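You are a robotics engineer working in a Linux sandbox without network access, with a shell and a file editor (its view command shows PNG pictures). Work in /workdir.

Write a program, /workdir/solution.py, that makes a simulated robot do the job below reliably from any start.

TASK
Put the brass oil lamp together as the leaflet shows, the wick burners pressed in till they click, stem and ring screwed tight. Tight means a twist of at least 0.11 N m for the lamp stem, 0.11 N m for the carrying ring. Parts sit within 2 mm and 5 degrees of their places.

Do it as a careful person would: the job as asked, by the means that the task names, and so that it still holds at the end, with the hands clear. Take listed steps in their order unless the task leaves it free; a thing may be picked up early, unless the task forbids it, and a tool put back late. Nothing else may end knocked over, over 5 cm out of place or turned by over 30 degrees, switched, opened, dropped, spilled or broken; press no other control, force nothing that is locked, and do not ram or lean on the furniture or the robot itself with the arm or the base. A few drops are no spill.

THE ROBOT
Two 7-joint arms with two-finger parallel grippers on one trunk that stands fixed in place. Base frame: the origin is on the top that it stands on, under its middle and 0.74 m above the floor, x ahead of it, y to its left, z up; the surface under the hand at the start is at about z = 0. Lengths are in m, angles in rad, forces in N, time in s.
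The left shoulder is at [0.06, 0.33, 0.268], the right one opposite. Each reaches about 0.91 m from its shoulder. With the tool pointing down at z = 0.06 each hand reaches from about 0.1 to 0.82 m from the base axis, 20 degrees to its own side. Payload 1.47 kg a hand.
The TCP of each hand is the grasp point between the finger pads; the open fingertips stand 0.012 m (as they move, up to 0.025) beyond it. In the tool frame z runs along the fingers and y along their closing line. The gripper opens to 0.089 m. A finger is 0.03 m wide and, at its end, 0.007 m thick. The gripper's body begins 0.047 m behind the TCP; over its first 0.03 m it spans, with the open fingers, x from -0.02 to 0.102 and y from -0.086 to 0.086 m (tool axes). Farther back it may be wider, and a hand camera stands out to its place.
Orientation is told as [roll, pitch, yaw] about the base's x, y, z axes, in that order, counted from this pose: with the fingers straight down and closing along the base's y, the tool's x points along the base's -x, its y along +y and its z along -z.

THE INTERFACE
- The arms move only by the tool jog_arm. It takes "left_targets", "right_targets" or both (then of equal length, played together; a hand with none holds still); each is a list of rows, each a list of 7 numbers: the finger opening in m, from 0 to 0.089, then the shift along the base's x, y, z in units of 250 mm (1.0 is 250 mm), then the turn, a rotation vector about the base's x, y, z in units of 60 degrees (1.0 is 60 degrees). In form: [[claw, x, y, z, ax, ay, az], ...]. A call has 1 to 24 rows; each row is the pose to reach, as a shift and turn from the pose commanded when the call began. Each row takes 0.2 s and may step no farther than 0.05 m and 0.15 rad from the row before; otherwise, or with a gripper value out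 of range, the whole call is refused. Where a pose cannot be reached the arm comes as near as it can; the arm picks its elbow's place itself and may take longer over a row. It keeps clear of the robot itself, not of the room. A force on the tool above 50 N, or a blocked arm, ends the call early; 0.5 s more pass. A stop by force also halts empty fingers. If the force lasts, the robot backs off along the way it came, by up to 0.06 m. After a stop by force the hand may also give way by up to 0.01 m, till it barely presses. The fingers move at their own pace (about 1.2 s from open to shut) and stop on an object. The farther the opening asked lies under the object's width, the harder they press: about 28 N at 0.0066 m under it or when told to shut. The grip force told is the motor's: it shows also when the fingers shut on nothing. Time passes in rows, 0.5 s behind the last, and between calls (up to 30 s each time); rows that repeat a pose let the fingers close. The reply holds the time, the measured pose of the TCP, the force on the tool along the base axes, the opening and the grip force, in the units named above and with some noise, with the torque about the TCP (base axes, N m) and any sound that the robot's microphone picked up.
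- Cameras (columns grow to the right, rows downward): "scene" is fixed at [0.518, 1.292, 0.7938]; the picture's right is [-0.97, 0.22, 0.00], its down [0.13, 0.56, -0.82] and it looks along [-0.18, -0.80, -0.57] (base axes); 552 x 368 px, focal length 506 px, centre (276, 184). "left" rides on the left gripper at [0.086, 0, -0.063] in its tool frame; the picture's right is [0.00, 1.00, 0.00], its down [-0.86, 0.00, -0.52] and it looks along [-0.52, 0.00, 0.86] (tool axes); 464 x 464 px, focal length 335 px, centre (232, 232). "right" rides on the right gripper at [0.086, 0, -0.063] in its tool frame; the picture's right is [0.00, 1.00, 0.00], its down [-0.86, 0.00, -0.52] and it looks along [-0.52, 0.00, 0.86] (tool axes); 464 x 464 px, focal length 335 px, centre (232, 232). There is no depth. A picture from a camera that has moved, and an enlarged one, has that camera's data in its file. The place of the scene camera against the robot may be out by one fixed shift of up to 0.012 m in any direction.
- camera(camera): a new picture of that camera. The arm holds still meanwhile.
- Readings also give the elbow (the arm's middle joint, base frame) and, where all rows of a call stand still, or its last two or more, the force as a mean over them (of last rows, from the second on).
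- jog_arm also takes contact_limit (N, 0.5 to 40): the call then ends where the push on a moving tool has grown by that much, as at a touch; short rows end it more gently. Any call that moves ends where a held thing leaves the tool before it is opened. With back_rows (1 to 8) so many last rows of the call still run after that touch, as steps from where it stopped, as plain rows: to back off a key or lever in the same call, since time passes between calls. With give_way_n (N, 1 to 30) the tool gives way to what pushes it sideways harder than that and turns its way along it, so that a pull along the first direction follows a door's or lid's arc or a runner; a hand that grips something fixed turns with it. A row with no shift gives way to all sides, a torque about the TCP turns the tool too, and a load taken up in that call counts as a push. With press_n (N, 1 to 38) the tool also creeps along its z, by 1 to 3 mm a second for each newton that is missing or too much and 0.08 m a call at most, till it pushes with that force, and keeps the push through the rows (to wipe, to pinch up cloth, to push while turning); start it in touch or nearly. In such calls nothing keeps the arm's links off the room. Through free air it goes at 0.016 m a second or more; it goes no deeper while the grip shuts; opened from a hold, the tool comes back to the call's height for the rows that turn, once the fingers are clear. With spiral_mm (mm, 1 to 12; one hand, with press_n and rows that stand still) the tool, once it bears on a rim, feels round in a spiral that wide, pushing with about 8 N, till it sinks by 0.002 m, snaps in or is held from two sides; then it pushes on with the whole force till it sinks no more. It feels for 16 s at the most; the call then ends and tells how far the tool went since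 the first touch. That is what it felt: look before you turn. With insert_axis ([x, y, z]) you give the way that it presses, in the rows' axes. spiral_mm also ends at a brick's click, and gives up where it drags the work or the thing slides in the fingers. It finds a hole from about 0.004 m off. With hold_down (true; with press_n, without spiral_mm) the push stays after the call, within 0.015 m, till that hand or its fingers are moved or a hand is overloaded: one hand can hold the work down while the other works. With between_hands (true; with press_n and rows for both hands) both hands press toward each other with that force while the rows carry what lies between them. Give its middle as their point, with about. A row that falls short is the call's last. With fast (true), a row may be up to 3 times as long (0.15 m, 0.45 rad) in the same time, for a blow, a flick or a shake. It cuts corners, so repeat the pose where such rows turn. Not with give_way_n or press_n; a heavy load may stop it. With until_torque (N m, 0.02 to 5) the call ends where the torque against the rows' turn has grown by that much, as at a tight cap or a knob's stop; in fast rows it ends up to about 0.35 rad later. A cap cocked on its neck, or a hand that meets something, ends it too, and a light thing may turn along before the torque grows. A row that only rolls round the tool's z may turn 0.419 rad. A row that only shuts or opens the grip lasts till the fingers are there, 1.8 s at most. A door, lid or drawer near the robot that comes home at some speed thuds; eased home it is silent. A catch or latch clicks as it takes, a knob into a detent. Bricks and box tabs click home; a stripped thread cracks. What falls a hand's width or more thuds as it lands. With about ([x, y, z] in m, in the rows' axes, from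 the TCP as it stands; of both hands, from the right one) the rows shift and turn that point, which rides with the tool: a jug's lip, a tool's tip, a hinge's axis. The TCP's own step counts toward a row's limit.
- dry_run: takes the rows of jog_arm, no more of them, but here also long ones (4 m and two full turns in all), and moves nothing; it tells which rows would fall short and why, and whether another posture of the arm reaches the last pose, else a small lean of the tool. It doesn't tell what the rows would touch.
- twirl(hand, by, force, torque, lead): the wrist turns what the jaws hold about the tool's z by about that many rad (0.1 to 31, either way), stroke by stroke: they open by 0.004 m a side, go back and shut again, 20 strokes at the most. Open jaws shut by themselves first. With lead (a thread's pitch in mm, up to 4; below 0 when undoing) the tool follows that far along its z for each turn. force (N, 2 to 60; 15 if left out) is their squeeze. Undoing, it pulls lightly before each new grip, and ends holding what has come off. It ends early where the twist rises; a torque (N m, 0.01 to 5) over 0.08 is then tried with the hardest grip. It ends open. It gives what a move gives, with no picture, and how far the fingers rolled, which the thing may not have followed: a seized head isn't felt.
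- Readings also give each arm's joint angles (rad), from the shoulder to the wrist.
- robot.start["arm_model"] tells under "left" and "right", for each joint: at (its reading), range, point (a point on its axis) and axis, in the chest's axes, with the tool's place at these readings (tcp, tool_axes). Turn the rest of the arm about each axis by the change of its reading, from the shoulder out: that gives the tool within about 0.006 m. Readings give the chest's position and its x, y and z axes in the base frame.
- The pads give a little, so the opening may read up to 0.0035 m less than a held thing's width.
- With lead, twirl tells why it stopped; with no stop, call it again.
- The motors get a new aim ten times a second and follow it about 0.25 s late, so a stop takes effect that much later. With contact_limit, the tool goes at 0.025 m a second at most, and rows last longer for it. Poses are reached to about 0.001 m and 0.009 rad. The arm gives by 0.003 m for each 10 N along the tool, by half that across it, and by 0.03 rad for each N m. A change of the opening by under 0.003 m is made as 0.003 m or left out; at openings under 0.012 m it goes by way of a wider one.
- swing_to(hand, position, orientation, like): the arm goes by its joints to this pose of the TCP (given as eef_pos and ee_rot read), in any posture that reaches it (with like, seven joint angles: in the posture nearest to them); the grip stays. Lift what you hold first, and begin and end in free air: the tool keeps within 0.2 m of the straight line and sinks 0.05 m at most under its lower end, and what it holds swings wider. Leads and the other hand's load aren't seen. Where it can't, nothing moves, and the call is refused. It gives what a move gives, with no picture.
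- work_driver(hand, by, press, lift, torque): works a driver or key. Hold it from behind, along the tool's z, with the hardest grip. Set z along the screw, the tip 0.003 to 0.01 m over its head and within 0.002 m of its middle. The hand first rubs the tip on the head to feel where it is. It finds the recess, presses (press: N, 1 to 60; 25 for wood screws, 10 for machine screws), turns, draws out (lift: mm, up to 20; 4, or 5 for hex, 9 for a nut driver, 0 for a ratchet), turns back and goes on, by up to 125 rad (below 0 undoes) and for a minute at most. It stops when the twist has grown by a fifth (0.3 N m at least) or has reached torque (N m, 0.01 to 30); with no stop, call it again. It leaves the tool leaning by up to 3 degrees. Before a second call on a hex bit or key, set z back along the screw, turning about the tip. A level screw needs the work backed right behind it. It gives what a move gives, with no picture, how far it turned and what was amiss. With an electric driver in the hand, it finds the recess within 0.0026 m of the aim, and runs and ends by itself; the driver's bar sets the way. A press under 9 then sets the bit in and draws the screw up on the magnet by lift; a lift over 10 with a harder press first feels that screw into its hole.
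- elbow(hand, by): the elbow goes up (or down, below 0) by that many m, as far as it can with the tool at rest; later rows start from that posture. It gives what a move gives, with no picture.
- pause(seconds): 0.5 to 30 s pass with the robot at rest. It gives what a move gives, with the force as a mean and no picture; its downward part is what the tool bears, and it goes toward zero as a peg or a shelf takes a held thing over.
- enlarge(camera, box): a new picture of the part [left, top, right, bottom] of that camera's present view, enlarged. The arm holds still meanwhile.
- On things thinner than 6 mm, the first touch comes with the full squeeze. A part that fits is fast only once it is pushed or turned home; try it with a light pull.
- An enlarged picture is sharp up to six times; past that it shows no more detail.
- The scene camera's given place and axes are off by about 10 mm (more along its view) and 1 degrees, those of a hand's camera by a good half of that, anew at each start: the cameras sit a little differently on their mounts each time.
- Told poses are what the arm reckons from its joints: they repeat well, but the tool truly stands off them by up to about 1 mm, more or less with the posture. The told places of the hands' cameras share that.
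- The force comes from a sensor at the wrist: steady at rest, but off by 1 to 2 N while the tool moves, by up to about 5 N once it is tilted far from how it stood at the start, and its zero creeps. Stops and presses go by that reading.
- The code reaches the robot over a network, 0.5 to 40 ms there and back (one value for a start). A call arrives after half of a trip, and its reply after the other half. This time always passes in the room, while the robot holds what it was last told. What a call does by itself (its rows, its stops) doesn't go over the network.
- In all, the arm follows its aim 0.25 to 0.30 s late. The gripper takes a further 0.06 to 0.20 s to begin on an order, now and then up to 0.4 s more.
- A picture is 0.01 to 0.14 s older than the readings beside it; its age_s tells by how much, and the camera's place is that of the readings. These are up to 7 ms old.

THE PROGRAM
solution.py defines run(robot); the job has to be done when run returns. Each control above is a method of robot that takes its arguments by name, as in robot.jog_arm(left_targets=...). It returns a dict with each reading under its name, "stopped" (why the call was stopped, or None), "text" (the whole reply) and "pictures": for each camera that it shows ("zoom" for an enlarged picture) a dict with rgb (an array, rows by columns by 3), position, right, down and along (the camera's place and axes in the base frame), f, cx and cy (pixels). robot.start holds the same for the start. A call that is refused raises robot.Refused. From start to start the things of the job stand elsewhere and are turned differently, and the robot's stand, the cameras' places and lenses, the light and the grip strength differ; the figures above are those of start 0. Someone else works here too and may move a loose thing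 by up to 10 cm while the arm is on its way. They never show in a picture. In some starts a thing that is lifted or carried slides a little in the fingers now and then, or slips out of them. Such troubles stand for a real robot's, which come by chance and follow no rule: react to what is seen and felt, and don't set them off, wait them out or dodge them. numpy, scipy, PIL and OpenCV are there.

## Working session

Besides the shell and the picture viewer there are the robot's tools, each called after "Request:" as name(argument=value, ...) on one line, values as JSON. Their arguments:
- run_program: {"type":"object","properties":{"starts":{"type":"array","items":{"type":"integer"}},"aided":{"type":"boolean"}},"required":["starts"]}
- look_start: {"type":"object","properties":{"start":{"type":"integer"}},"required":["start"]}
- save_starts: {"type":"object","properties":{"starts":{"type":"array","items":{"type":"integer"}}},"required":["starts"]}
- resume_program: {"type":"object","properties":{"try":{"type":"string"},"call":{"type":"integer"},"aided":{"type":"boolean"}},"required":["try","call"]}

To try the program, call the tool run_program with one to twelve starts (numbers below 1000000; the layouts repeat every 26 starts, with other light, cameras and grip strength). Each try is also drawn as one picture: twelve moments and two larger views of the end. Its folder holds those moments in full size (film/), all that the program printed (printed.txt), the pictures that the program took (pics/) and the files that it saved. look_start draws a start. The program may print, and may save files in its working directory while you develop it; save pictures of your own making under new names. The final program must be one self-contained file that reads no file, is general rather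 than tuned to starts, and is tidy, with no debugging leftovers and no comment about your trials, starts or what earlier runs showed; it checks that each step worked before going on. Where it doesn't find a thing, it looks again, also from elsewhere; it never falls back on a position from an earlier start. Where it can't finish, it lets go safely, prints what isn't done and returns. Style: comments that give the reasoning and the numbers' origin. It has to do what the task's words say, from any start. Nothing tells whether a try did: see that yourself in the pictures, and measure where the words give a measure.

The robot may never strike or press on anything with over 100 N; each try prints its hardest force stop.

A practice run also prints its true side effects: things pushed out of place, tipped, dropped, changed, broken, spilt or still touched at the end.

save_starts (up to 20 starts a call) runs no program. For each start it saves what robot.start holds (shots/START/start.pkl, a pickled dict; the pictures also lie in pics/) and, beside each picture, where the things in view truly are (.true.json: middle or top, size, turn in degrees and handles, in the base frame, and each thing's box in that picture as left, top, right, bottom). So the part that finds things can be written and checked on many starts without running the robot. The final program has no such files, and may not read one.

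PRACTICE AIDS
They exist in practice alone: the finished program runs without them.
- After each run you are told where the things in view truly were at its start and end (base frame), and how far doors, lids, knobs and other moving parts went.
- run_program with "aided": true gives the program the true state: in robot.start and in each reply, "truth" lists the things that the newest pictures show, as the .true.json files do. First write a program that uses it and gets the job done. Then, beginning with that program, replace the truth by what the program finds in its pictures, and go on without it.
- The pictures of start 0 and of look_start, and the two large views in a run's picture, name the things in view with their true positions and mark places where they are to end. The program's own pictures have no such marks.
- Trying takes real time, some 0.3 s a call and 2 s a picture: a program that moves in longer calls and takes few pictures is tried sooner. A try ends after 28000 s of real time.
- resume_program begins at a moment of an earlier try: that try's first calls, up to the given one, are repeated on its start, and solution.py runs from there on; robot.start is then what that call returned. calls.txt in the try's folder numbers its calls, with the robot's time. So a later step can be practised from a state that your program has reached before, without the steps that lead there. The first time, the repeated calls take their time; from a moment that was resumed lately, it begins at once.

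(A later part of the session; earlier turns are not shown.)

```bash
cd /workdir && cat src/80_grips.py src/85_scout.py
```

```text
# ---------------------------------------------------------------- choosing a grip

# Places on the pads, in the tool's x and z, where the middle of the held stretch may come to lie.
PAD_X, PAD_Z = np.arange(-15, 15.1, 1.5)[:, None] * MM, np.arange(-3, 29, 1.0) * MM
AMPLE, SCANT = 4.5 * MM, 1.3 * MM       # gaps: no worry, and just over the arm's error
PLAY = 10 * MM                          # how much wider than the part the fingers come down
LET_GO = 7 * MM                         # and how much they open to let go
HOVER = 0.07

Plan = namedtuple("Plan", "cost arm grip width goal postures")


def careful_boxes(opening, shut_to=None):
    """Far from the pads, an error of a degree or two counts: the gripper's body is taken 4 mm larger."""
    boxes = hand_boxes(opening, shut_to)
    boxes[8:] += np.array([[-4], [4]]) * MM
    return boxes


def table_gaps(R, centre, boxes):
    """The gripper's height over the table, for each place of the centre on the pads."""
    return centre[2] + (boxes * R[2]).min(1).sum(1).min() - PAD_X * R[2, 0] - PAD_Z * R[2, 2]


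def point_gaps(local, boxes):
    """Likewise its gap to points, which are given from the centre along the tool's axes."""
    squares = np.full((PAD_X.size, PAD_Z.size), AMPLE ** 2, np.float32)
    least, most = np.array([PAD_X.min(), 0, PAD_Z.min()]) - AMPLE, np.array([PAD_X.max(), 0, PAD_Z.max()]) + AMPLE
    local = inside(local, boxes[:, 0].min(0) - most, boxes[:, 1].max(0) - least)
    for low, high in boxes if len(local) else []:
        near = inside(local, low - most, high - least)
        if len(near):
            dx, dy, dz = (np.maximum(0, np.maximum(low[i] - v, v - high[i])).astype(np.float32) ** 2
                          for i, v in enumerate(near[:, i, None, None] + by for i, by in enumerate((PAD_X, 0, PAD_Z))))
            squares = np.minimum(squares, (dx + dy + dz).min(0))
    return np.sqrt(squares)


def gap_cost(gaps):
    return np.where(gaps < SCANT, np.inf, (np.maximum(0, AMPLE - gaps) / (3 * MM)) ** 3)


def hold_cost(axis, length, width):
    """A long line of contact, well inside the pads' edges, keeps the part from pivoting."""
    t = np.linspace(-length / 2, length / 2, 21)[:, None, None]
    from_edge = np.minimum(0.015 - np.abs(PAD_X + t * axis[0]), fingertip(width) - PAD_Z - t * axis[2])
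    line = ramp(from_edge, 0.5 * MM, 3.5 * MM).mean(0) * length
    off_centre = (PAD_X ** 2 + (PAD_Z - 0.008) ** 2) / 0.04 ** 2
    return np.where(line < 1.5 * MM, np.inf, 7 * MM / np.maximum(line, MM) + off_centre)


@lru_cache(maxsize=None)
def own_cost(shape, hold, side, pitch):
    """How well the pads hold the part, and how clear of it the rest of the gripper stays."""
    R, boxes = hold.axes @ tool_axes(side, pitch), careful_boxes(hold.width + PLAY, hold.width)
    local = (shape.cloud - hold.centre) @ R
    beside = local[np.abs(local[:, 1]) > hold.width / 2 + 0.5 * MM]       # the rest lies between the pads
    gaps = np.minimum(point_gaps(beside, boxes[[0, 1, 2, 4, 5, 6]]), point_gaps(local, boxes[[3, *range(7, 13)]]))
    return np.float32(hold_cost(hold.axes[:, 2] @ R, hold.length, hold.width) + gap_cost(gaps))


def tilt_cost(R):
    """Upright tools reach best, and feel forces best."""
    return 0.3 * (np.arccos(np.clip(-R[2, 2], -1, 1)) / (45 * DEG)) ** 2 + 2 * R[2, 1] ** 2


def upward(tool, by):
    """The way straight up from a pose, which is the way down to it too."""
    return [shifted(tool, h * EZ) for h in np.linspace(0, by, 3)]


def way_is_free(world, tool, by, boxes, without):
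    points = world.points(apply(tool, 0.015 * EZ), without)
    return all(hand_gap(shifted(tool, h * EZ), boxes, points) > 0.6 * MM for h in np.arange(0, by, 0.006))


class Grips:
    """Searches the ways to move one part, while all else stays where it is."""

    def __init__(self, arms, world, name):
        self.arms, self.world, self.name, self.shape = arms, world, name, KIT[name]
        self.surroundings, self.rooms, self.reaches = {}, {}, {}        # results that are asked for again and again

    def room_cost(self, hold, T, R, play):
        """With the part at T and the tool's axes R in the part's frame, for each place on the pads."""
        place, R = apply(T, hold.centre), T[:3, :3] @ R
        if R[2, 2] > 0.1 or abs(R[2, 1]) > 0.72:
            return np.inf
        spot = tuple(place.round(4))
        key = (hold, play, spot, *R.round(3).ravel())
        if key not in self.rooms:
            boxes = careful_boxes(hold.width + play, hold.width)
            gaps = table_gaps(R, place, boxes)
            if gaps.max() >= SCANT:
                if spot not in self.surroundings:
                    self.surroundings[spot] = self.world.points(place, [self.name]) - place
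                gaps = np.minimum(gaps, point_gaps(self.surroundings[spot] @ R, boxes))
            self.rooms[key] = np.float32(gap_cost(gaps) + tilt_cost(R)) if gaps.max() >= SCANT else np.inf
        return self.rooms[key]

    def choices(self, pose, goals):
        """(cost, part's pose in the tool frame, width, goal) for every grip with which the gripper has
        room both where the part lies and at a goal."""
        choices, ups = [], np.array(goals)[:, 2, :3]
        for hold in self.shape.holds:
            for pitch, side in grid(np.arange(-180, 180, 7.5), hold.sides) * DEG:
                R = hold.axes @ tool_axes(side, pitch)
                if (ups @ R[:, 2]).min() > 0.1:
                    continue
                cost = self.room_cost(hold, pose, R, PLAY)
                if np.isfinite(cost).any():
                    cost = cost + own_cost(self.shape, hold, side, pitch)
                for goal in goals if np.isfinite(cost).any() else []:
                    total = cost + self.room_cost(hold, goal, R, LET_GO)
                    i, k = np.unravel_index(total.argmin(), total.shape)
                    if np.isfinite(total[i, k]):
                        grip = frame(R.T, (PAD_X[i, 0], 0, PAD_Z[k]) - R.T @ hold.centre)
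                        choices.append((total[i, k], grip, hold.width, goal))
        return sorted(choices, key=lambda c: c[0])

    def reaching(self, arm, tools, by):
        """Costs and postures, worked out once for tool poses within a centimetre or so of each other."""
        keys = [(arm, by, *T[:3, :3].round(2).ravel(), *(T[:3, 3] / 0.012).round()) for T in tools]
        new = {key: upward(T, by) for key, T in zip(keys, tools) if key not in self.reaches}
        if new:
            opening = self.shape.holds[0].width + PLAY
            self.reaches.update(zip(new, zip(*arm.best_postures(list(new.values()), opening))))
        return [self.reaches[key] for key in keys]

    def plan(self, pose, goals, rise):
        """The cheapest way for one hand to take the part and lower it by rise to one of the goals, or None."""
        choices, best = self.choices(pose, goals), None
        for first in range(0, len(choices), 200):
            batch, plans = choices[first:first + 200], []
            if best and best.cost < batch[0][0] + 0.7:
                break
            for arm in self.arms:
                takes = self.reaching(arm, [pose @ inv(c[1]) for c in batch], HOVER)
                takes = [(c, take) for c, take in zip(batch, takes) if np.isfinite(take[0])]
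                puts = self.reaching(arm, [c[3] @ inv(c[1]) for c, _ in takes], rise)
                plans += [Plan(c[0] + take[0] + put[0], arm, *c[1:], take[1]) for (c, take), put in zip(takes, puts)]
            for plan in sorted(plans, key=lambda p: p.cost)[:40]:
                if plan.cost >= (best.cost if best else np.inf):
                    break
                if all(way_is_free(self.world, T @ inv(plan.grip), by, hand_boxes(plan.width + play, plan.width), [self.name])
                       for T, by, play in ((pose, HOVER, PLAY), (plan.goal, rise, LET_GO))):
                    best = plan
        return best


def best_way(arms, world, tools, by, opening, without, shut_to=None, stroke=()):
    """Of several tool poses, the one that an arm best comes straight down to, and from which it can
    make the motions of the stroke: (arm, index, postures)."""
    boxes, points = careful_boxes(opening, shut_to), world.points(apply(tools[0], 0.015 * EZ), without)
    paths = [[motion @ T for motion in stroke[::-1]] + upward(T, by) for T in tools]
    gaps = [min(hand_gap(T, boxes, points) for T in path[:-2]) for path in paths]
    room = [gap_cost(max(g, SCANT)) + tilt_cost(T) + 100 * (g <= 0) for g, T in zip(gaps, tools)]
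    ways = []
    for arm in arms:
        costs, postures = arm.best_postures(paths, opening)
        ways += [(cost + room[i], arm, i, postures[i]) for i, cost in enumerate(costs) if np.isfinite(cost)]
    for _, arm, i, postures in sorted(ways, key=lambda w: w[0]):
        if way_is_free(world, tools[i], by, hand_boxes(opening, shut_to), without):
            return arm, i, postures
    raise NoWay("no hand gets there")


def free_spots(world, name):
    """A few places on the table with room all round, handy for both arms."""
    spots = grid(np.arange(0.2, 0.6, 0.02), np.arange(-0.4, 0.6, 0.02), [0])
    spots = spots[on_plan(cv2.erode(world.top, np.ones((35, 35))), spots) > 0]
    things = np.vstack([world.furniture] + [apply(T, KIT[n].sparse) for n, T in world.poses.items() if n != name])
    room = np.minimum(cKDTree(things[:, :2]).query(spots[:, :2])[0], norm(spots - world.poses["foot"][:3, 3]) - 0.12)
    merit = np.minimum(room, 0.14) - 0.3 * sum(np.maximum(0, np.abs(norm(spots - base) - 0.45) - 0.1) for base in world.bases)
    chosen = []
    for i in np.argsort(-merit):
        if room[i] > min(KIT[name].reach, 0.065) + 0.015 and all(norm(spots[i] - s) > 0.1 for s in chosen):
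            chosen.append(spots[i])
    return chosen[:4]


# ---------------------------------------------------------------- knowing where things are

YAWS = np.arange(0, 360, 15) * DEG


def look_round(arm):
    """Five pictures all round, by turning the wrist alone."""
    q, pictures = arm.q, []
    for q[6] in np.linspace(2.5, -2.5, 5) * (1 if q[6] > 0 else -1):
        arm.swing(q)
        pictures.append(snap(arm))
    return pictures


def spun(T, yaws):
    return [T @ frame(rot(EZ * yaw)) for yaw in yaws]


class Scout:
    """Keeps the world's poses true, by sending the hands' cameras to look."""

    def __init__(self, world, arms):
        self.world, self.arms = world, arms
        self.built = ["foot"]          # what the lamp consists of so far
        self.last_seen = {}            # where to begin the search for a part that is missing

    @property
    def free_arms(self):
        return [arm for arm in self.arms if not arm.load]

    def survey(self):
        """Pictures from well above the tallest thing, then a first map and the cameras' true mounts."""
        world = self.world
        for arm in self.arms:
            arm.jog((0.42 - arm.pose[2, 3]) * EZ, step=0.03)
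        pictures = [p for arm in self.arms for p in look_round(arm)]
        with suppress(Trouble):
            find_leaflet(pictures, world)
        for arm in sorted(self.arms, key=lambda a: a.pose[1, 3] * a.kin.shoulder[1]):
            station = (0.27, 0.48 * arm.kin.shoulder[1], 0.33)      # between the bases, where the arms hid the table
            costs, q = arm.best_postures([[frame(tool_axes(yaw), station)] for yaw in (0, 3)], OPEN)
            arm.go(q[costs.argmin(), 0])
        pictures += [p for arm in self.arms for p in look_round(arm)]
        for arm in self.arms:
            balance_colours(pictures, arm)
        find_leaflet(pictures, world)
        for picture in pictures:
            hide_leaflet(picture, world)
        find_table_top(pictures, world)
        calibrate_on_foot(pictures, world)
        find_boards(pictures, world)
        doubtful = []
        for name in list(KIT)[1:]:
            guesses = [T for score, T in likely_poses(name, pictures, world)[:3] if score > 0]
            fit = best_fit(KIT[name], guesses, pictures, world.pieces()) if guesses else None
            if fit and fit.quality > 0.4:
                world.poses[name] = fit.pose
            if not fit or fit.quality < CREDIBLE:
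                doubtful.append(name)
        for arm in self.arms:
            arm.choose_parkings()
        self.calibrate(pictures)
        for name in doubtful:
            with suppress(Trouble):        # it is sought again when its turn comes
                self.locate(name)

    def calibrate(self, pictures):
        """Close views of the foot's rim from four sides fix each mount to about half a millimetre."""
        foot, close = self.world.poses["foot"], []
        for arm in self.arms:
            own = []
            for slants in ((8,), (35,), (45, 55), (25,)):
                with suppress(NoWay):
                    own.append(look([arm], [apply(foot, FOOT.sparse)], slants, own[-2:]))
            close += own
        fit = refine([Fit(FOOT.pieces, foot, ON_TABLE)], pictures + close, calibrate=True)
        self.world.poses["foot"] = fit.pose
        if np.mean([fit.support.get(p, 0) > 2 * FEW for p in close]) < 0.8 and pictures:
            self.locate_lamp()
            self.calibrate([])

    def examine(self, name, guess):
        """Close pictures from two or three sides; tells whether the part is there."""
        shape, pictures = KIT[name], []
        colours = {colour for colour, _ in shape.pieces} - {"pale", "steel"}
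        for slants in ((35, 50) if shape is STEM else (8, 22), (40, 52), (25, 45)):
            points = apply(guess, shape.sparse)
            pictures.append(look(self.free_arms, [points], slants, pictures, margin=0.016))
            if sum(pictures[-1].shows(colour, points).mean() for colour in colours) < 0.05:
                return False
            if len(pictures) > 1:
                fit = recognise(name, guess, pictures, self.world)
                if fit.quality > CREDIBLE and sum(n > FEW for n in fit.support.values()) > 1:
                    self.world.poses[name] = fit.pose
                    return True
                guess = fit.pose if fit.quality > 0.4 else guess
        return False

    def locate(self, name):
        """Measures a loose part where it was; if it is gone, searches the table from there outward."""
        world, shape = self.world, KIT[name]
        if name in world.poses:
            self.last_seen[name] = apply(world.poses[name], shape.middle)
            if self.examine(name, world.poses[name]):
                return
            del world.poses[name]
        hints = [self.last_seen[name]] if name in self.last_seen else world.bases       # the arms hide most
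        unseen = PLAN[::5, ::5][world.top[::5, ::5] > 0] + 0.015 * EZ
        unseen = unseen[np.argsort(np.min([norm(unseen - hint) for hint in hints], 0))]
        pictures, tried = [], []
        while len(unseen) and len(pictures) < 50:
            away = norm(unseen - unseen[0])
            patch, unseen = unseen[away < 0.17], unseen[away > 0.05]
            with suppress(NoWay):
                first = look(self.free_arms, [patch], (10, 25, 40), margin=0.04)
                pictures += [first, look(self.free_arms, [patch], (10, 25, 40), [first], margin=0.04)]
                unseen = unseen[sum(p.sees(unseen) for p in pictures) < 2]
                for score, T in likely_poses(name, pictures[-6:], world)[:9]:
                    spot = apply(T, shape.middle)
                    if score > 0.03 and all(norm(spot - s) > 0.03 for s in tried):
                        tried.append(spot)
                        if self.examine(name, T):
                            return
        raise Trouble(f"the {shape.name} was not found")

    def shift_lamp(self, by):
        for name in self.built:
            self.world.poses[name] = shifted(self.world.poses[name], by * (1, 1, 0))

    def locate_lamp(self):
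        before = self.world.poses["foot"]
        try:
            self.locate("foot")
            by = self.world.poses["foot"][:3, 3] - before[:3, 3]
        finally:
            self.world.poses["foot"] = before
        self.shift_lamp(by)

    def measure(self, arm, name, guesses, stiffness, target, point):
        """Fits a part and the piece of the lamp that it goes on (at point) to the same pictures: one by the
        working arm as it stands and more by the other.  The arms' errors then cancel between the two,
        and both poses come out as the working arm reckons them.  Gives the part's pose."""
        world, shape, base = self.world, KIT[name], self.world.poses[target]
        seat = apply(base, KIT[target].sparse)
        subjects = [apply(guesses[0], shape.sparse), seat[norm(seat - point) < (0.05 if target == "stem" else 0.085)]]
        if target == "stem":
            subjects[1] = subjects[1][subjects[1][:, 2] > max(apply(world.poses[n], KIT[n].corners)[:, 2].max()
                                                              for n in self.built if n != "stem") - 0.025]
        rest = world.pieces([name, target])
        pictures = [snap(arm, np.vstack(subjects), 0.008) if arm else look(self.arms, subjects, (45, 60, 75))]
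        telling = pictures
        for slants in ((55, 70), (45, 60, 75), (35, 55, 80)):
            pictures.append(look([arm.other] if arm else self.arms, subjects, slants, telling))
            lamp = first_good(KIT[target], spun(base, [0, *YAWS[1:8]] if target == "font" else [0]), pictures,
                              freedom((20, 20, 1.5), (1, 1, 20) if target == "font" else 0.05),
                              rest + placed(shape.pieces, guesses[0]))
            part = first_good(shape, guesses, pictures, stiffness, rest + placed(lamp.pieces, lamp.pose))
            lamp.others, lamp.pivot = rest + placed(shape.pieces, part.pose), apply(inv(lamp.pose), point)
            part.pivot = np.zeros(3)
            refine([part, lamp], pictures, (4, 3, 2, 2, 1.4, 1, 0.7, 0.5), anchor=arm and pictures[0])
            if min(part.quality, lamp.quality) > 0.6 and part.spread < 0.13 * MM * len(pictures):
                by = apply(lamp.pose, lamp.pivot * EZ) - apply(base, lamp.pivot * EZ)
                self.shift_lamp(by)
                if target == "font":
                    world.poses[target] = shifted(lamp.pose, -by * EZ)
                return shifted(part.pose, -by * EZ)
            telling = pictures if pictures[0] in lamp.support else pictures[1:]
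        if lamp.quality < 0.6:
            raise LampLost("the lamp is not where it was")
        raise Misplaced(f"the {shape.name} is not as expected")


class LampLost(Trouble):
    """The pictures do not show the lamp at its place."""


class Misplaced(Trouble):
    """They show the lamp, but not the part as it should be."""


def first_good(shape, guesses, pictures, stiffness, others):
    """The fit from the first guess that leads to a plain match, else the best."""
    fits = []
    for T in guesses:
        fits.append(refine([Fit(shape.pieces, T, stiffness, others)], pictures))
        if fits[-1].quality > SURE:
            break
    return max(fits, key=lambda fit: fit.quality)
```

```bash
cd /workdir && cat src/90_job.py
```

```text
# ---------------------------------------------------------------- the job

# Heights over the table, from stacking the models: where each part's lower end belongs,
# the top of the foot's stud, and the stem's shoulder and threaded tip.
SEATS = {"stem": 0.040, "bead": 0.086, "font": 0.118, "lid": 0.162, "shield": 0.192, "ring": 0.234}
STUD, SHOULDER, TIP = 0.052, 0.234, 0.246
STANDOFF = 0.018        # a part is measured this far above what it goes on
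PITCH = {"stem": 1.25 * MM, "ring": 1.0 * MM}       # M8 and M6
TIGHT = {"stem": 0.21, "ring": 0.28}                # N m: well over the 0.11 asked, as a reading may be 0.05 off
LAST_TURN = 48 * DEG    # the twist builds up over 30 degrees, and the pads may slip by 15 before they bite
HARDEST_PRESS = 42      # N: push fits take up to 35, and the arm stops itself at 50
ATTEMPTS = 8


def rolled(q):
    """The posture with the wrist turned every way."""
    return [np.r_[q[:6], a] for a in np.arange(-3, 3, 0.5)]


def flute_grips(stem):
    """Slanted grips all round the stem's fluted part; the pads' lower corner stays 5 mm above the foot."""
    return [frame(R, stem[:3, 3] + 0.02 * EZ - R @ (0.004, 0, 0.014)) for R in (tool_axes(yaw, -39 * DEG) for yaw in YAWS)]


def upright_tools(part, height, opening, yaws=YAWS):
    """Upright tools on the part's axis, with the fingertips at that height of the part."""
    return [frame(tool_axes(heading(part[:3, 0]) + yaw), part[:3, 3] + (height + fingertip(opening)) * EZ) for yaw in yaws]


class Job:
    def __init__(self, robot):
        readings = dict(robot.start)
        self.world = World([np.add(readings["arm_model"][hand]["point"][0], readings["chest position"]) * (1, 1, 0)
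                            for hand in HANDS])
        self.arms = left, right = [Arm(robot, hand, readings, self.world) for hand in HANDS]
        left.other, right.other = right, left
        self.scout = Scout(self.world, self.arms)
        self.built = self.scout.built
        self.taken_from = None         # where the part in the hand lay

    # -- where parts go

    def on_axis(self, height):
        return np.r_[self.world.poses["foot"][:2, 3], height]

    def mouths(self, name):
        """The piece of the lamp that takes the part, and the points where the two can first meet."""
        if KIT[name] is not BURNER:
            return ("foot", [self.on_axis(STUD)]) if name == "stem" else ("stem", [self.on_axis(TIP)])
        taken = [self.world.poses[n][:3, 3] for n in self.built if KIT[n] is BURNER]
        return "font", [cup for cup in apply(self.world.poses["font"], CUPS) if all(norm(cup - t) > 0.03 for t in taken)]

    def depth(self, name):
        """How far the part goes beyond that point."""
        return SHANK if KIT[name] is BURNER else (STUD if name == "stem" else TIP) - SEATS[name]

    def goals(self, name):
        """The leaflet shows the shield's plate midway between two spouts; other parts may face any way."""
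        yaws = heading(self.world.poses["font"][:3, 0]) + YAWS[::8] if name == "shield" else YAWS
        return [frame(rot(EZ * yaw), mouth - self.depth(name) * EZ) for mouth in self.mouths(name)[1] for yaw in yaws]

    # -- taking parts up

    def stagings(self, name, pose):
        """For each of a few free spots of the table, the part lying there turned every way: as it usually
        does, or much as it does at this pose."""
        shape = KIT[name]
        alike = np.abs(np.arccos(shape.rests[:, 2]) - lean(pose)).argmin()
        for spot in free_spots(self.world, name):
            for rest in sorted({0, alike}):
                poses = [shifted(T, spot) for T in resting_poses(shape, [shape.rests[rest]])]
                yaws = YAWS if lean(poses[0]) < DEG else YAWS[::24 // (shape.fold or 2)]
                yield [G for T in poses[::2 if len(poses) > 8 else 8] for G in spun(T, yaws)]

    def plan_taking(self, name):
        """The best plan that takes the part to the lamp, or to a better place on the table if the two
        moves are much easier than the one.  Gives the plan, and whether it leads to the lamp."""
        shape, pose, grips = KIT[name], self.world.poses[name], Grips(self.arms, self.world, name)
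        to_lamp = self.goals(name), self.depth(name) + 2 * STANDOFF
        direct = grips.plan(pose, *to_lamp)
        best = (direct.cost - 1.5 if direct else np.inf, direct)
        for poses in self.stagings(name, pose):
            while poses and best[0] > 3.5:
                plan = grips.plan(pose, poses, HOVER)
                if not plan or plan.cost > best[0]:
                    break
                onward = grips.plan(squared_up(shape, plan.goal), *to_lamp)
                if onward:
                    best = min(best, (max(plan.cost, onward.cost), plan), key=lambda b: b[0])
                poses = [T for T in poses if norm((T - plan.goal)[:3, 2]) > 0.8]       # try another heading
        return best[1], best[1] is direct

    def fetch(self, name):
        """Takes the part in a grip that suits the lamp, if need be by way of a better place on the table."""
        for _ in range(3):
            self.scout.locate(name)
            plan, direct = self.plan_taking(name)
            if not plan:
                break
            arm = self.pick(name, plan)
            if direct:
                return arm
            self.put_down(arm, [plan.goal])
        raise Trouble(f"there is no way to take the {KIT[name].name}")

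    def plan_aside(self, name):
        grips, pose = Grips(self.arms, self.world, name), self.world.poses[name]
        return next(filter(None, (grips.plan(pose, poses, HOVER) for poses in self.stagings(name, pose))), None)

    def clear_round_lamp(self):
        """Moves away those parts that would be hard to get at once the font overhangs them."""
        world = self.world
        lamp = [apply(frame(rot(EZ * yaw), self.on_axis(SEATS[name] + lift)), KIT[name].sparse)
                for name, lift in (("stem", 0), ("font", 0), ("font", 0.022)) for yaw in YAWS[:8:2]]
        for name in [n for n in world.poses if n not in self.built + ["stem"]]:
            if norm((world.poses[name] - world.poses["foot"])[:2, 3]) < 0.19:
                furniture, world.furniture = world.furniture, np.vstack([world.furniture] + lamp)
                later = self.plan_aside(name)
                world.furniture = furniture
                if not later or later.cost > 3:
                    self.scout.locate(name)
                    now = self.plan_aside(name)
                    if now and (not later or now.cost < later.cost - 0.7):
                        self.put_down(self.pick(name, now), [now.goal])

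    def pick(self, name, plan):
        arm, shape, pose = plan.arm, KIT[name], self.world.poses[name]
        arm.grip(plan.width + PLAY)
        arm.travel(plan.postures)
        arm.move(shifted(pose @ inv(plan.grip), 0.8 * HOVER * EZ))
        # A last look, as the part may have been moved while the arm was on its way.
        picture = snap(arm, apply(pose, shape.sparse))
        stiffness = freedom((20, 20, 0.05), (0.02, 0.02, 0.02 if lean(pose) < 45 * DEG and not shape.fold else 20))
        fit = refine([Fit(shape.pieces, pose, stiffness, self.world.pieces([name]))], [picture], anchor=picture)
        if fit.support and (fit.quality < 0.55 or gap(fit.pose, pose)[0] > 5 * MM):
            raise Trouble(f"the {shape.name} is no longer where it was")
        tool = fit.pose @ inv(plan.grip)
        arm.move(shifted(tool, 0.035 * EZ), contact_limit=6)
        free = arm.force()
        if arm.lower(tool[2, 3] + 6 * MM, 4) > 2 * MM or arm.lower(tool[2, 3], 4, 1.5 * MM) > 3 * MM:
            raise Trouble(f"the fingers met something on their way to the {shape.name}")
        if arm.force()[2] - free[2] > 1:
            arm.jog(1.2 * MM * EZ)
        arm.grip(plan.width - 10 * MM)
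        if abs(arm.width - plan.width + MM) > 3 * MM:
            raise Trouble(f"the fingers closed to {arm.width / MM:.0f} mm on the {shape.name}")
        arm.load = Load(name, shifted(plan.grip, (tool[:3, 3] - arm.pose[:3, 3]) @ tool[:3, :3] * (1, 0, 1)), plan.width)
        self.taken_from = self.world.poses.pop(name)
        arm.jog(0.02 * EZ, contact_limit=15)
        arm.withdraw()
        self.check_load(arm)
        return arm

    def check_load(self, arm):
        if not arm.holding:
            raise Trouble(f"the {KIT[arm.load.name].name} slipped out of the fingers")

    def carry(self, arm, goals, rise):
        """Brings the load above the goal that the arm can lower it to best, and gives that goal."""
        _, grip, width = arm.load
        _, i, postures = best_way([arm], self.world, [goal @ inv(grip) for goal in goals], rise, width + LET_GO, (), width)
        arm.travel(postures)
        self.check_load(arm)
        return goals[i]

    def let_go(self, arm):
        name, grip, width = arm.load
        self.world.poses[name], arm.load = arm.pose @ grip, None
        arm.grip(width + LET_GO)
        arm.withdraw()

    def put_down(self, arm, goals):
        height = (self.carry(arm, goals, HOVER) @ inv(arm.load.grip))[2, 3]
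        if arm.lower(height + 6 * MM, 4) < 2 * MM:
            arm.lower(height - 1.5 * MM, 2.5, 1.2 * MM)
        self.let_go(arm)

    # -- bringing parts to the lamp

    def line_up(self, name):
        """Ends with the part upright in a hand, a little over the point where it meets the lamp.
        Gives the arm, and the tool's pose in which the two meet."""
        arm = next((a for a in self.arms if a.load), None) or self.fetch(name)
        depth, goal = self.depth(name), None
        for _ in range(4):
            if goal is None:
                goal = self.carry(arm, self.goals(name), depth + 2 * STANDOFF)
            arm.move(shifted(goal @ inv(arm.load.grip), (depth + STANDOFF) * EZ), contact_limit=6)
            part = self.measure_load(arm)
            mouth = min(self.mouths(name)[1], key=lambda m: norm(m - part[:3, 3]))
            goal = frame(rot(least_turn(part[:3, 2], EZ)) @ part[:3, :3], mouth - depth * EZ)
            if name == "shield":
                goal = min(self.goals(name), key=lambda g: gap(g, part)[1])
            tool = goal @ inv(arm.load.grip)
            off, askew = norm((part - goal)[:2, 3]), gap(part, goal)[1]
            if off > 0.02 or askew > 8 * DEG or not way_is_free(self.world, tool, depth, hand_boxes(arm.width), ()):
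                goal = None
            elif off < 6 * MM and askew < 3 * DEG:
                arm.make_room(arm.postures_along(upward(tool, depth)[::-1]))
                arm.move(shifted(tool, (depth + STANDOFF / 2) * EZ), contact_limit=4)
                return arm, shifted(tool, depth * EZ)
        raise Trouble(f"the {KIT[name].name} could not be lined up")

    def measure_load(self, arm):
        """A part in the fingers can shift along the pads and pivot between them, but hardly otherwise."""
        name, tool = arm.load.name, arm.pose
        part, closing = tool @ arm.load.grip, tool[:3, 1]
        guesses = [shifted(turned(part, closing * angle * DEG, apply(tool, 0.018 * EZ)), -sunk * MM * EZ)
                   for angle in (0, -12, 12, -25, 25, -40, 40) for sunk in (0, 7)]
        across = unit(np.cross(closing, part[:3, 2]))
        stiffness = freedom(8, (5 if name == "font" else 0.3, 15, 5), np.c_[across, closing, np.cross(across, closing)])
        target, mouths = self.mouths(name)
        part = self.scout.measure(arm, name, guesses, stiffness, target, min(mouths, key=lambda m: norm(m - part[:3, 3])))
        arm.load = arm.load._replace(grip=inv(tool) @ part)
        return part

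    def inspect(self, name, arm=None):
        """Measures a part that was let go on the lamp; gives how far it stands above its seat."""
        pose = self.world.poses[name]
        target, mouths = self.mouths(name)
        mouth = min(mouths, key=lambda m: norm(m - pose[:3, 3]))
        point = mouth if target != "stem" else self.on_axis(min(pose[2, 3] + KIT[name].height + 0.02, TIP))
        guesses = spun(pose, YAWS[:24 // KIT[name].fold] if KIT[name].fold else [0])
        pose = self.world.poses[name] = self.scout.measure(arm, name, guesses, ANYHOW, target, point)
        mouth = min(self.mouths(name)[1], key=lambda m: norm(m - pose[:3, 3]))
        if norm((pose[:3, 3] - mouth)[:2]) > 2 * MM or lean(pose) > 8 * DEG:
            raise Misplaced(f"the {KIT[name].name} is not on its place")
        if name != "font":
            self.world.poses[name] = frame(rot(EZ * heading(pose[:3, 0])), np.r_[mouth[:2], pose[2, 3]])
        return pose[2, 3] - SEATS.get(name, mouth[2] - SHANK)

    def enter(self, name, least, most):
        """Lowers the part into or over its mate, by between least and most.  Where it bears on an edge
        instead, it is lifted off and tried again all round, within the arm's error.
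        Gives the arm, and the tool's height at which the two met."""
        arm, meeting = self.line_up(name)
        height = 2 * MM
        for radius, angle in [(0, 0), (0, 0), *grid((0.6, 1.1), (0, 120, 240, 60, 180, 300))]:
            arm.zero_in(shifted(meeting, radius * MM * level(angle * DEG) + height * EZ))
            left = arm.lower(meeting[2, 3] - most, 3, MM)
            self.check_load(arm)
            if left < most - least:
                return arm, meeting[2, 3]
            height = left - most + 2.5 * MM
        raise Trouble(f"the {KIT[name].name} did not go in")

    def is_started(self, name):
        """Whether an earlier attempt left the part on the lamp, or it fell into place."""
        pose = self.world.poses.get(name)
        if pose is None or min(norm((pose[:3, 3] - mouth)[:2]) for mouth in self.mouths(name)[1]) > 5 * MM:
            return False
        with suppress(Misplaced):
            self.inspect(name)
            return True
        return False

    def reach_for(self, name, tools, opening, shut_to=None, stroke=()):
        """Brings an empty hand down to a part on the lamp; tools gives the poses to choose from,
        for the part's pose.  Gives the arm."""
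        arm, i, postures = best_way(self.arms, self.world, tools(self.world.poses[name]), 0.05,
                                    opening, [name], shut_to, stroke)
        arm.grip(opening)
        arm.travel(postures)
        arm.at_work = True
        self.inspect(name, arm)
        tool = min(tools(self.world.poses[name]), key=lambda T: gap(T, arm.pose)[1])
        arm.make_room(postures)
        arm.zero_in(shifted(tool, 0.025 * EZ))
        if arm.lower(tool[2, 3], 4, 3 * MM) > 2 * MM:
            raise Trouble(f"the fingers met something on their way to the {KIT[name].name}")
        return arm

    # -- the steps

    def thread_on(self, name):
        """Bead, font, lid and shield are guided down the stem till they rest on what is below."""
        if self.is_started(name) and self.sits(name):
            return
        if name == "shield" and len(self.scout.free_arms) == 2:
            self.inspect("font")       # for the way its spouts point
        arm, meeting = self.enter(name, TIP - SHOULDER + 4 * MM, TIP - SHOULDER + 6 * MM)
        seated = meeting - self.depth(name)
        if arm.lower(seated + 4 * MM, 8) > 2 * MM:
            raise Trouble(f"the {KIT[name].name} jammed on the stem")
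        arm.lower(seated - 2 * MM, 2.5, 0.8 * MM)
        self.let_go(arm)
        self.inspect(name)
        if not self.sits(name):
            raise Trouble(f"the {KIT[name].name} does not sit right")

    def sits(self, name):
        """By its last measured pose.  A part that hangs on an edge stands at least 6 mm too high."""
        pose = self.world.poses[name]
        facing = name != "shield" or min(gap(goal, pose)[1] for goal in self.goals(name)) < 3.5 * DEG
        return facing and abs(pose[2, 3] - SEATS[name]) < 3 * MM

    def press_in(self, name):
        """A burner drops into its cup but for the last millimetre.  Then the fingertips push on its
        shoulder, either side of the wick, till it clicks."""
        if not self.is_started(name):
            self.let_go(self.enter(name, SHANK - 4 * MM, SHANK)[0])
        arm = self.reach_for(name, lambda burner: upright_tools(burner, 0.027, 0.0095), 0.0095)
        free, clicks = arm.force()[2], arm.clicks
        arm.lower(arm.pose[2, 3] - 7 * MM, 2, 0.8 * MM)
        touch = arm.pose
        for _ in range(24):
            arm.jog(-1.5 * MM * EZ, rest=2)
            push = arm.reading("mean force")[2] - free
            if arm.clicks > clicks or push > HARDEST_PRESS or gap(arm.pose, touch)[0] > 8 * MM:
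                break
        arm.jog(0.04 * EZ, step=3 * MM)
        arm.withdraw()
        # One that stays silent under the hardest push, and stands flush, had clicked before.
        if self.inspect(name) > (1.2 if arm.clicks > clicks else 0.6 if push > HARDEST_PRESS else -9) * MM:
            raise Trouble("the wick burner has not clicked home")

    def run_down(self, name, height, speed):
        """Sets the stem or ring on its thread, takes it from above with the fingertips at that height,
        and turns it by half turns till it stiffens.  Gives the arm, its open fingers round the part."""
        if not self.is_started(name):
            self.let_go(self.enter(name, 4.5 * MM, 10 * MM)[0])
        yaws = YAWS[::12] if name == "ring" else YAWS
        arm = self.reach_for(name, lambda part: upright_tools(part, height, 0.008, yaws), 0.03, 0.008)
        arm.make_room(rolled(arm.q))
        clockwise = -np.sign(arm.kin.jacobian(arm.kin.links(arm.q))[0, 5, 6])
        for _ in range(12):            # either thread is four turns long
            stroke = np.pi / 2 - clockwise * arm.q[6]
            if stroke > 0:
                arm.grip(0)
                if abs(arm.width - 0.008) > 3 * MM:
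                    raise Trouble(f"the fingers closed to {arm.width / MM:.0f} mm on the {KIT[name].name}")
                if arm.jog(-PITCH[name] * stroke / (2 * np.pi) * EZ, -stroke * EZ, turn_step=speed, until_torque=0.08)["stopped"]:
                    break
            arm.grip(0.056 if name == "ring" else 0.02)       # wide enough to pass round the ring's loop
            arm.jog(turn=np.pi * EZ, turn_step=0.4)
        arm.grip(0.02)
        return arm

    def tighten(self, arm, name):
        """Grips and turns in small steps till the twist stands at TIGHT.  The hand presses down with
        some 5 N meanwhile, so that the foot does not turn on the table.  Tells whether it got there."""
        axis = self.on_axis(0)
        free = arm.twist(axis)
        arm.grip(0)
        arm.jog(-2 * MM * EZ)
        turned_by, twist = 0, 0
        while turned_by < LAST_TURN and twist < TIGHT[name]:
            step = (3 if twist < 0.12 else 1.5) * DEG
            arm.jog(turn=-step * EZ, turn_step=1.5 * DEG, about=((axis - arm.pose[:3, 3]) * (1, 1, 0)).tolist())
            turned_by, twist = turned_by + step, arm.twist(axis) - free
        arm.grip(arm.width + PLAY)
        arm.withdraw()
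        return twist >= TIGHT[name]

    def screw_in_stem(self, name):
        """The pads slip on the thin rod at 0.1 N m, so the last twist is given on the fluted part."""
        self.run_down(name, 0.168, 0.3).withdraw()
        if self.inspect(name) > 1.2 * MM:
            raise Trouble("the lamp stem is not screwed down")
        stroke = [turned(np.eye(4), -a * EZ, self.on_axis(0)) for a in np.linspace(0, LAST_TURN, 5)[1:]]
        if not self.tighten(self.reach_for(name, flute_grips, 0.04, 0.025, stroke), name):
            raise Trouble("the lamp stem is not tight")

    def screw_on_ring(self, name):
        if not self.tighten(self.run_down(name, 0.042, 0.1), name):
            raise Trouble("the carrying ring is not tight")
        if self.inspect(name) > 2.5 * MM:
            raise Trouble("the carrying ring is not screwed down")

    # -- the whole job

    def set_aside(self, arm):
        """Puts the load on a free spot of the table, else back where it lay."""
        for goals in [*self.stagings(arm.load.name, self.taken_from), [self.taken_from]]:
            with suppress(NoWay):
                return self.put_down(arm, goals)

    def free_hands(self):
        """After trouble: notes a lost part, lets go of anything that is not carried, and backs off."""
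        for arm in self.arms:
            if arm.load and not arm.holding:
                (name, grip, _), arm.load = arm.load, None
                self.scout.last_seen[name] = place = apply(arm.pose, grip[:3, 3])
                seat = min(self.goals(name), key=lambda goal: gap(goal, arm.pose @ grip))
                if norm((seat[:3, 3] - place)[:2]) < 0.02:
                    self.world.poses[name] = seat
            if not arm.load and arm.reading("finger_force") > 5:
                arm.grip(arm.width + PLAY)
            arm.withdraw()

    def mount(self, name, step):
        """Tries a step till it works.  Every second failure, the table is looked over afresh."""
        trouble = None
        for attempt in range(ATTEMPTS):
            try:
                if trouble:
                    self.free_hands()
                    if isinstance(trouble, LampLost) or attempt % 2 == 0:
                        self.scout.locate_lamp()
                    if attempt % 2 == 0:
                        self.start_afresh(name)
                step(name)
                self.built.append(name)
                return
            except Trouble as error:
                trouble = error
                print(f"{name}: {trouble}")
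        raise trouble

    def start_afresh(self, name):
        for other in KIT:
            if other != name and other not in self.built:
                with suppress(Trouble):
                    self.scout.locate(other)
        for arm in self.arms:
            if arm.load:
                self.set_aside(arm)

    def assemble(self):
        self.scout.survey()
        self.clear_round_lamp()
        for name, step in (("stem", self.screw_in_stem), ("bead", self.thread_on), ("font", self.thread_on),
                           ("burner 1", self.press_in), ("burner 2", self.press_in), ("burner 3", self.press_in),
                           ("lid", self.thread_on), ("shield", self.thread_on), ("ring", self.screw_on_ring)):
            self.mount(name, step)

    def stand_clear(self):
        self.free_hands()
        for arm in self.arms:
            if arm.load:
                self.set_aside(arm)
        for arm in self.arms:
            if arm.parkings:
                with suppress(NoWay):
                    arm.go(arm.parkings[0][0])


def run(robot):
    job = Job(robot)
    try:
        job.assemble()
        print("The lamp is assembled.")
    except Trouble as trouble:
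        print(f"Stopped, because {trouble}.  Not mounted: {', '.join(n for n in KIT if n not in job.built)}.")
    with suppress(Trouble):
        job.stand_clear()
```

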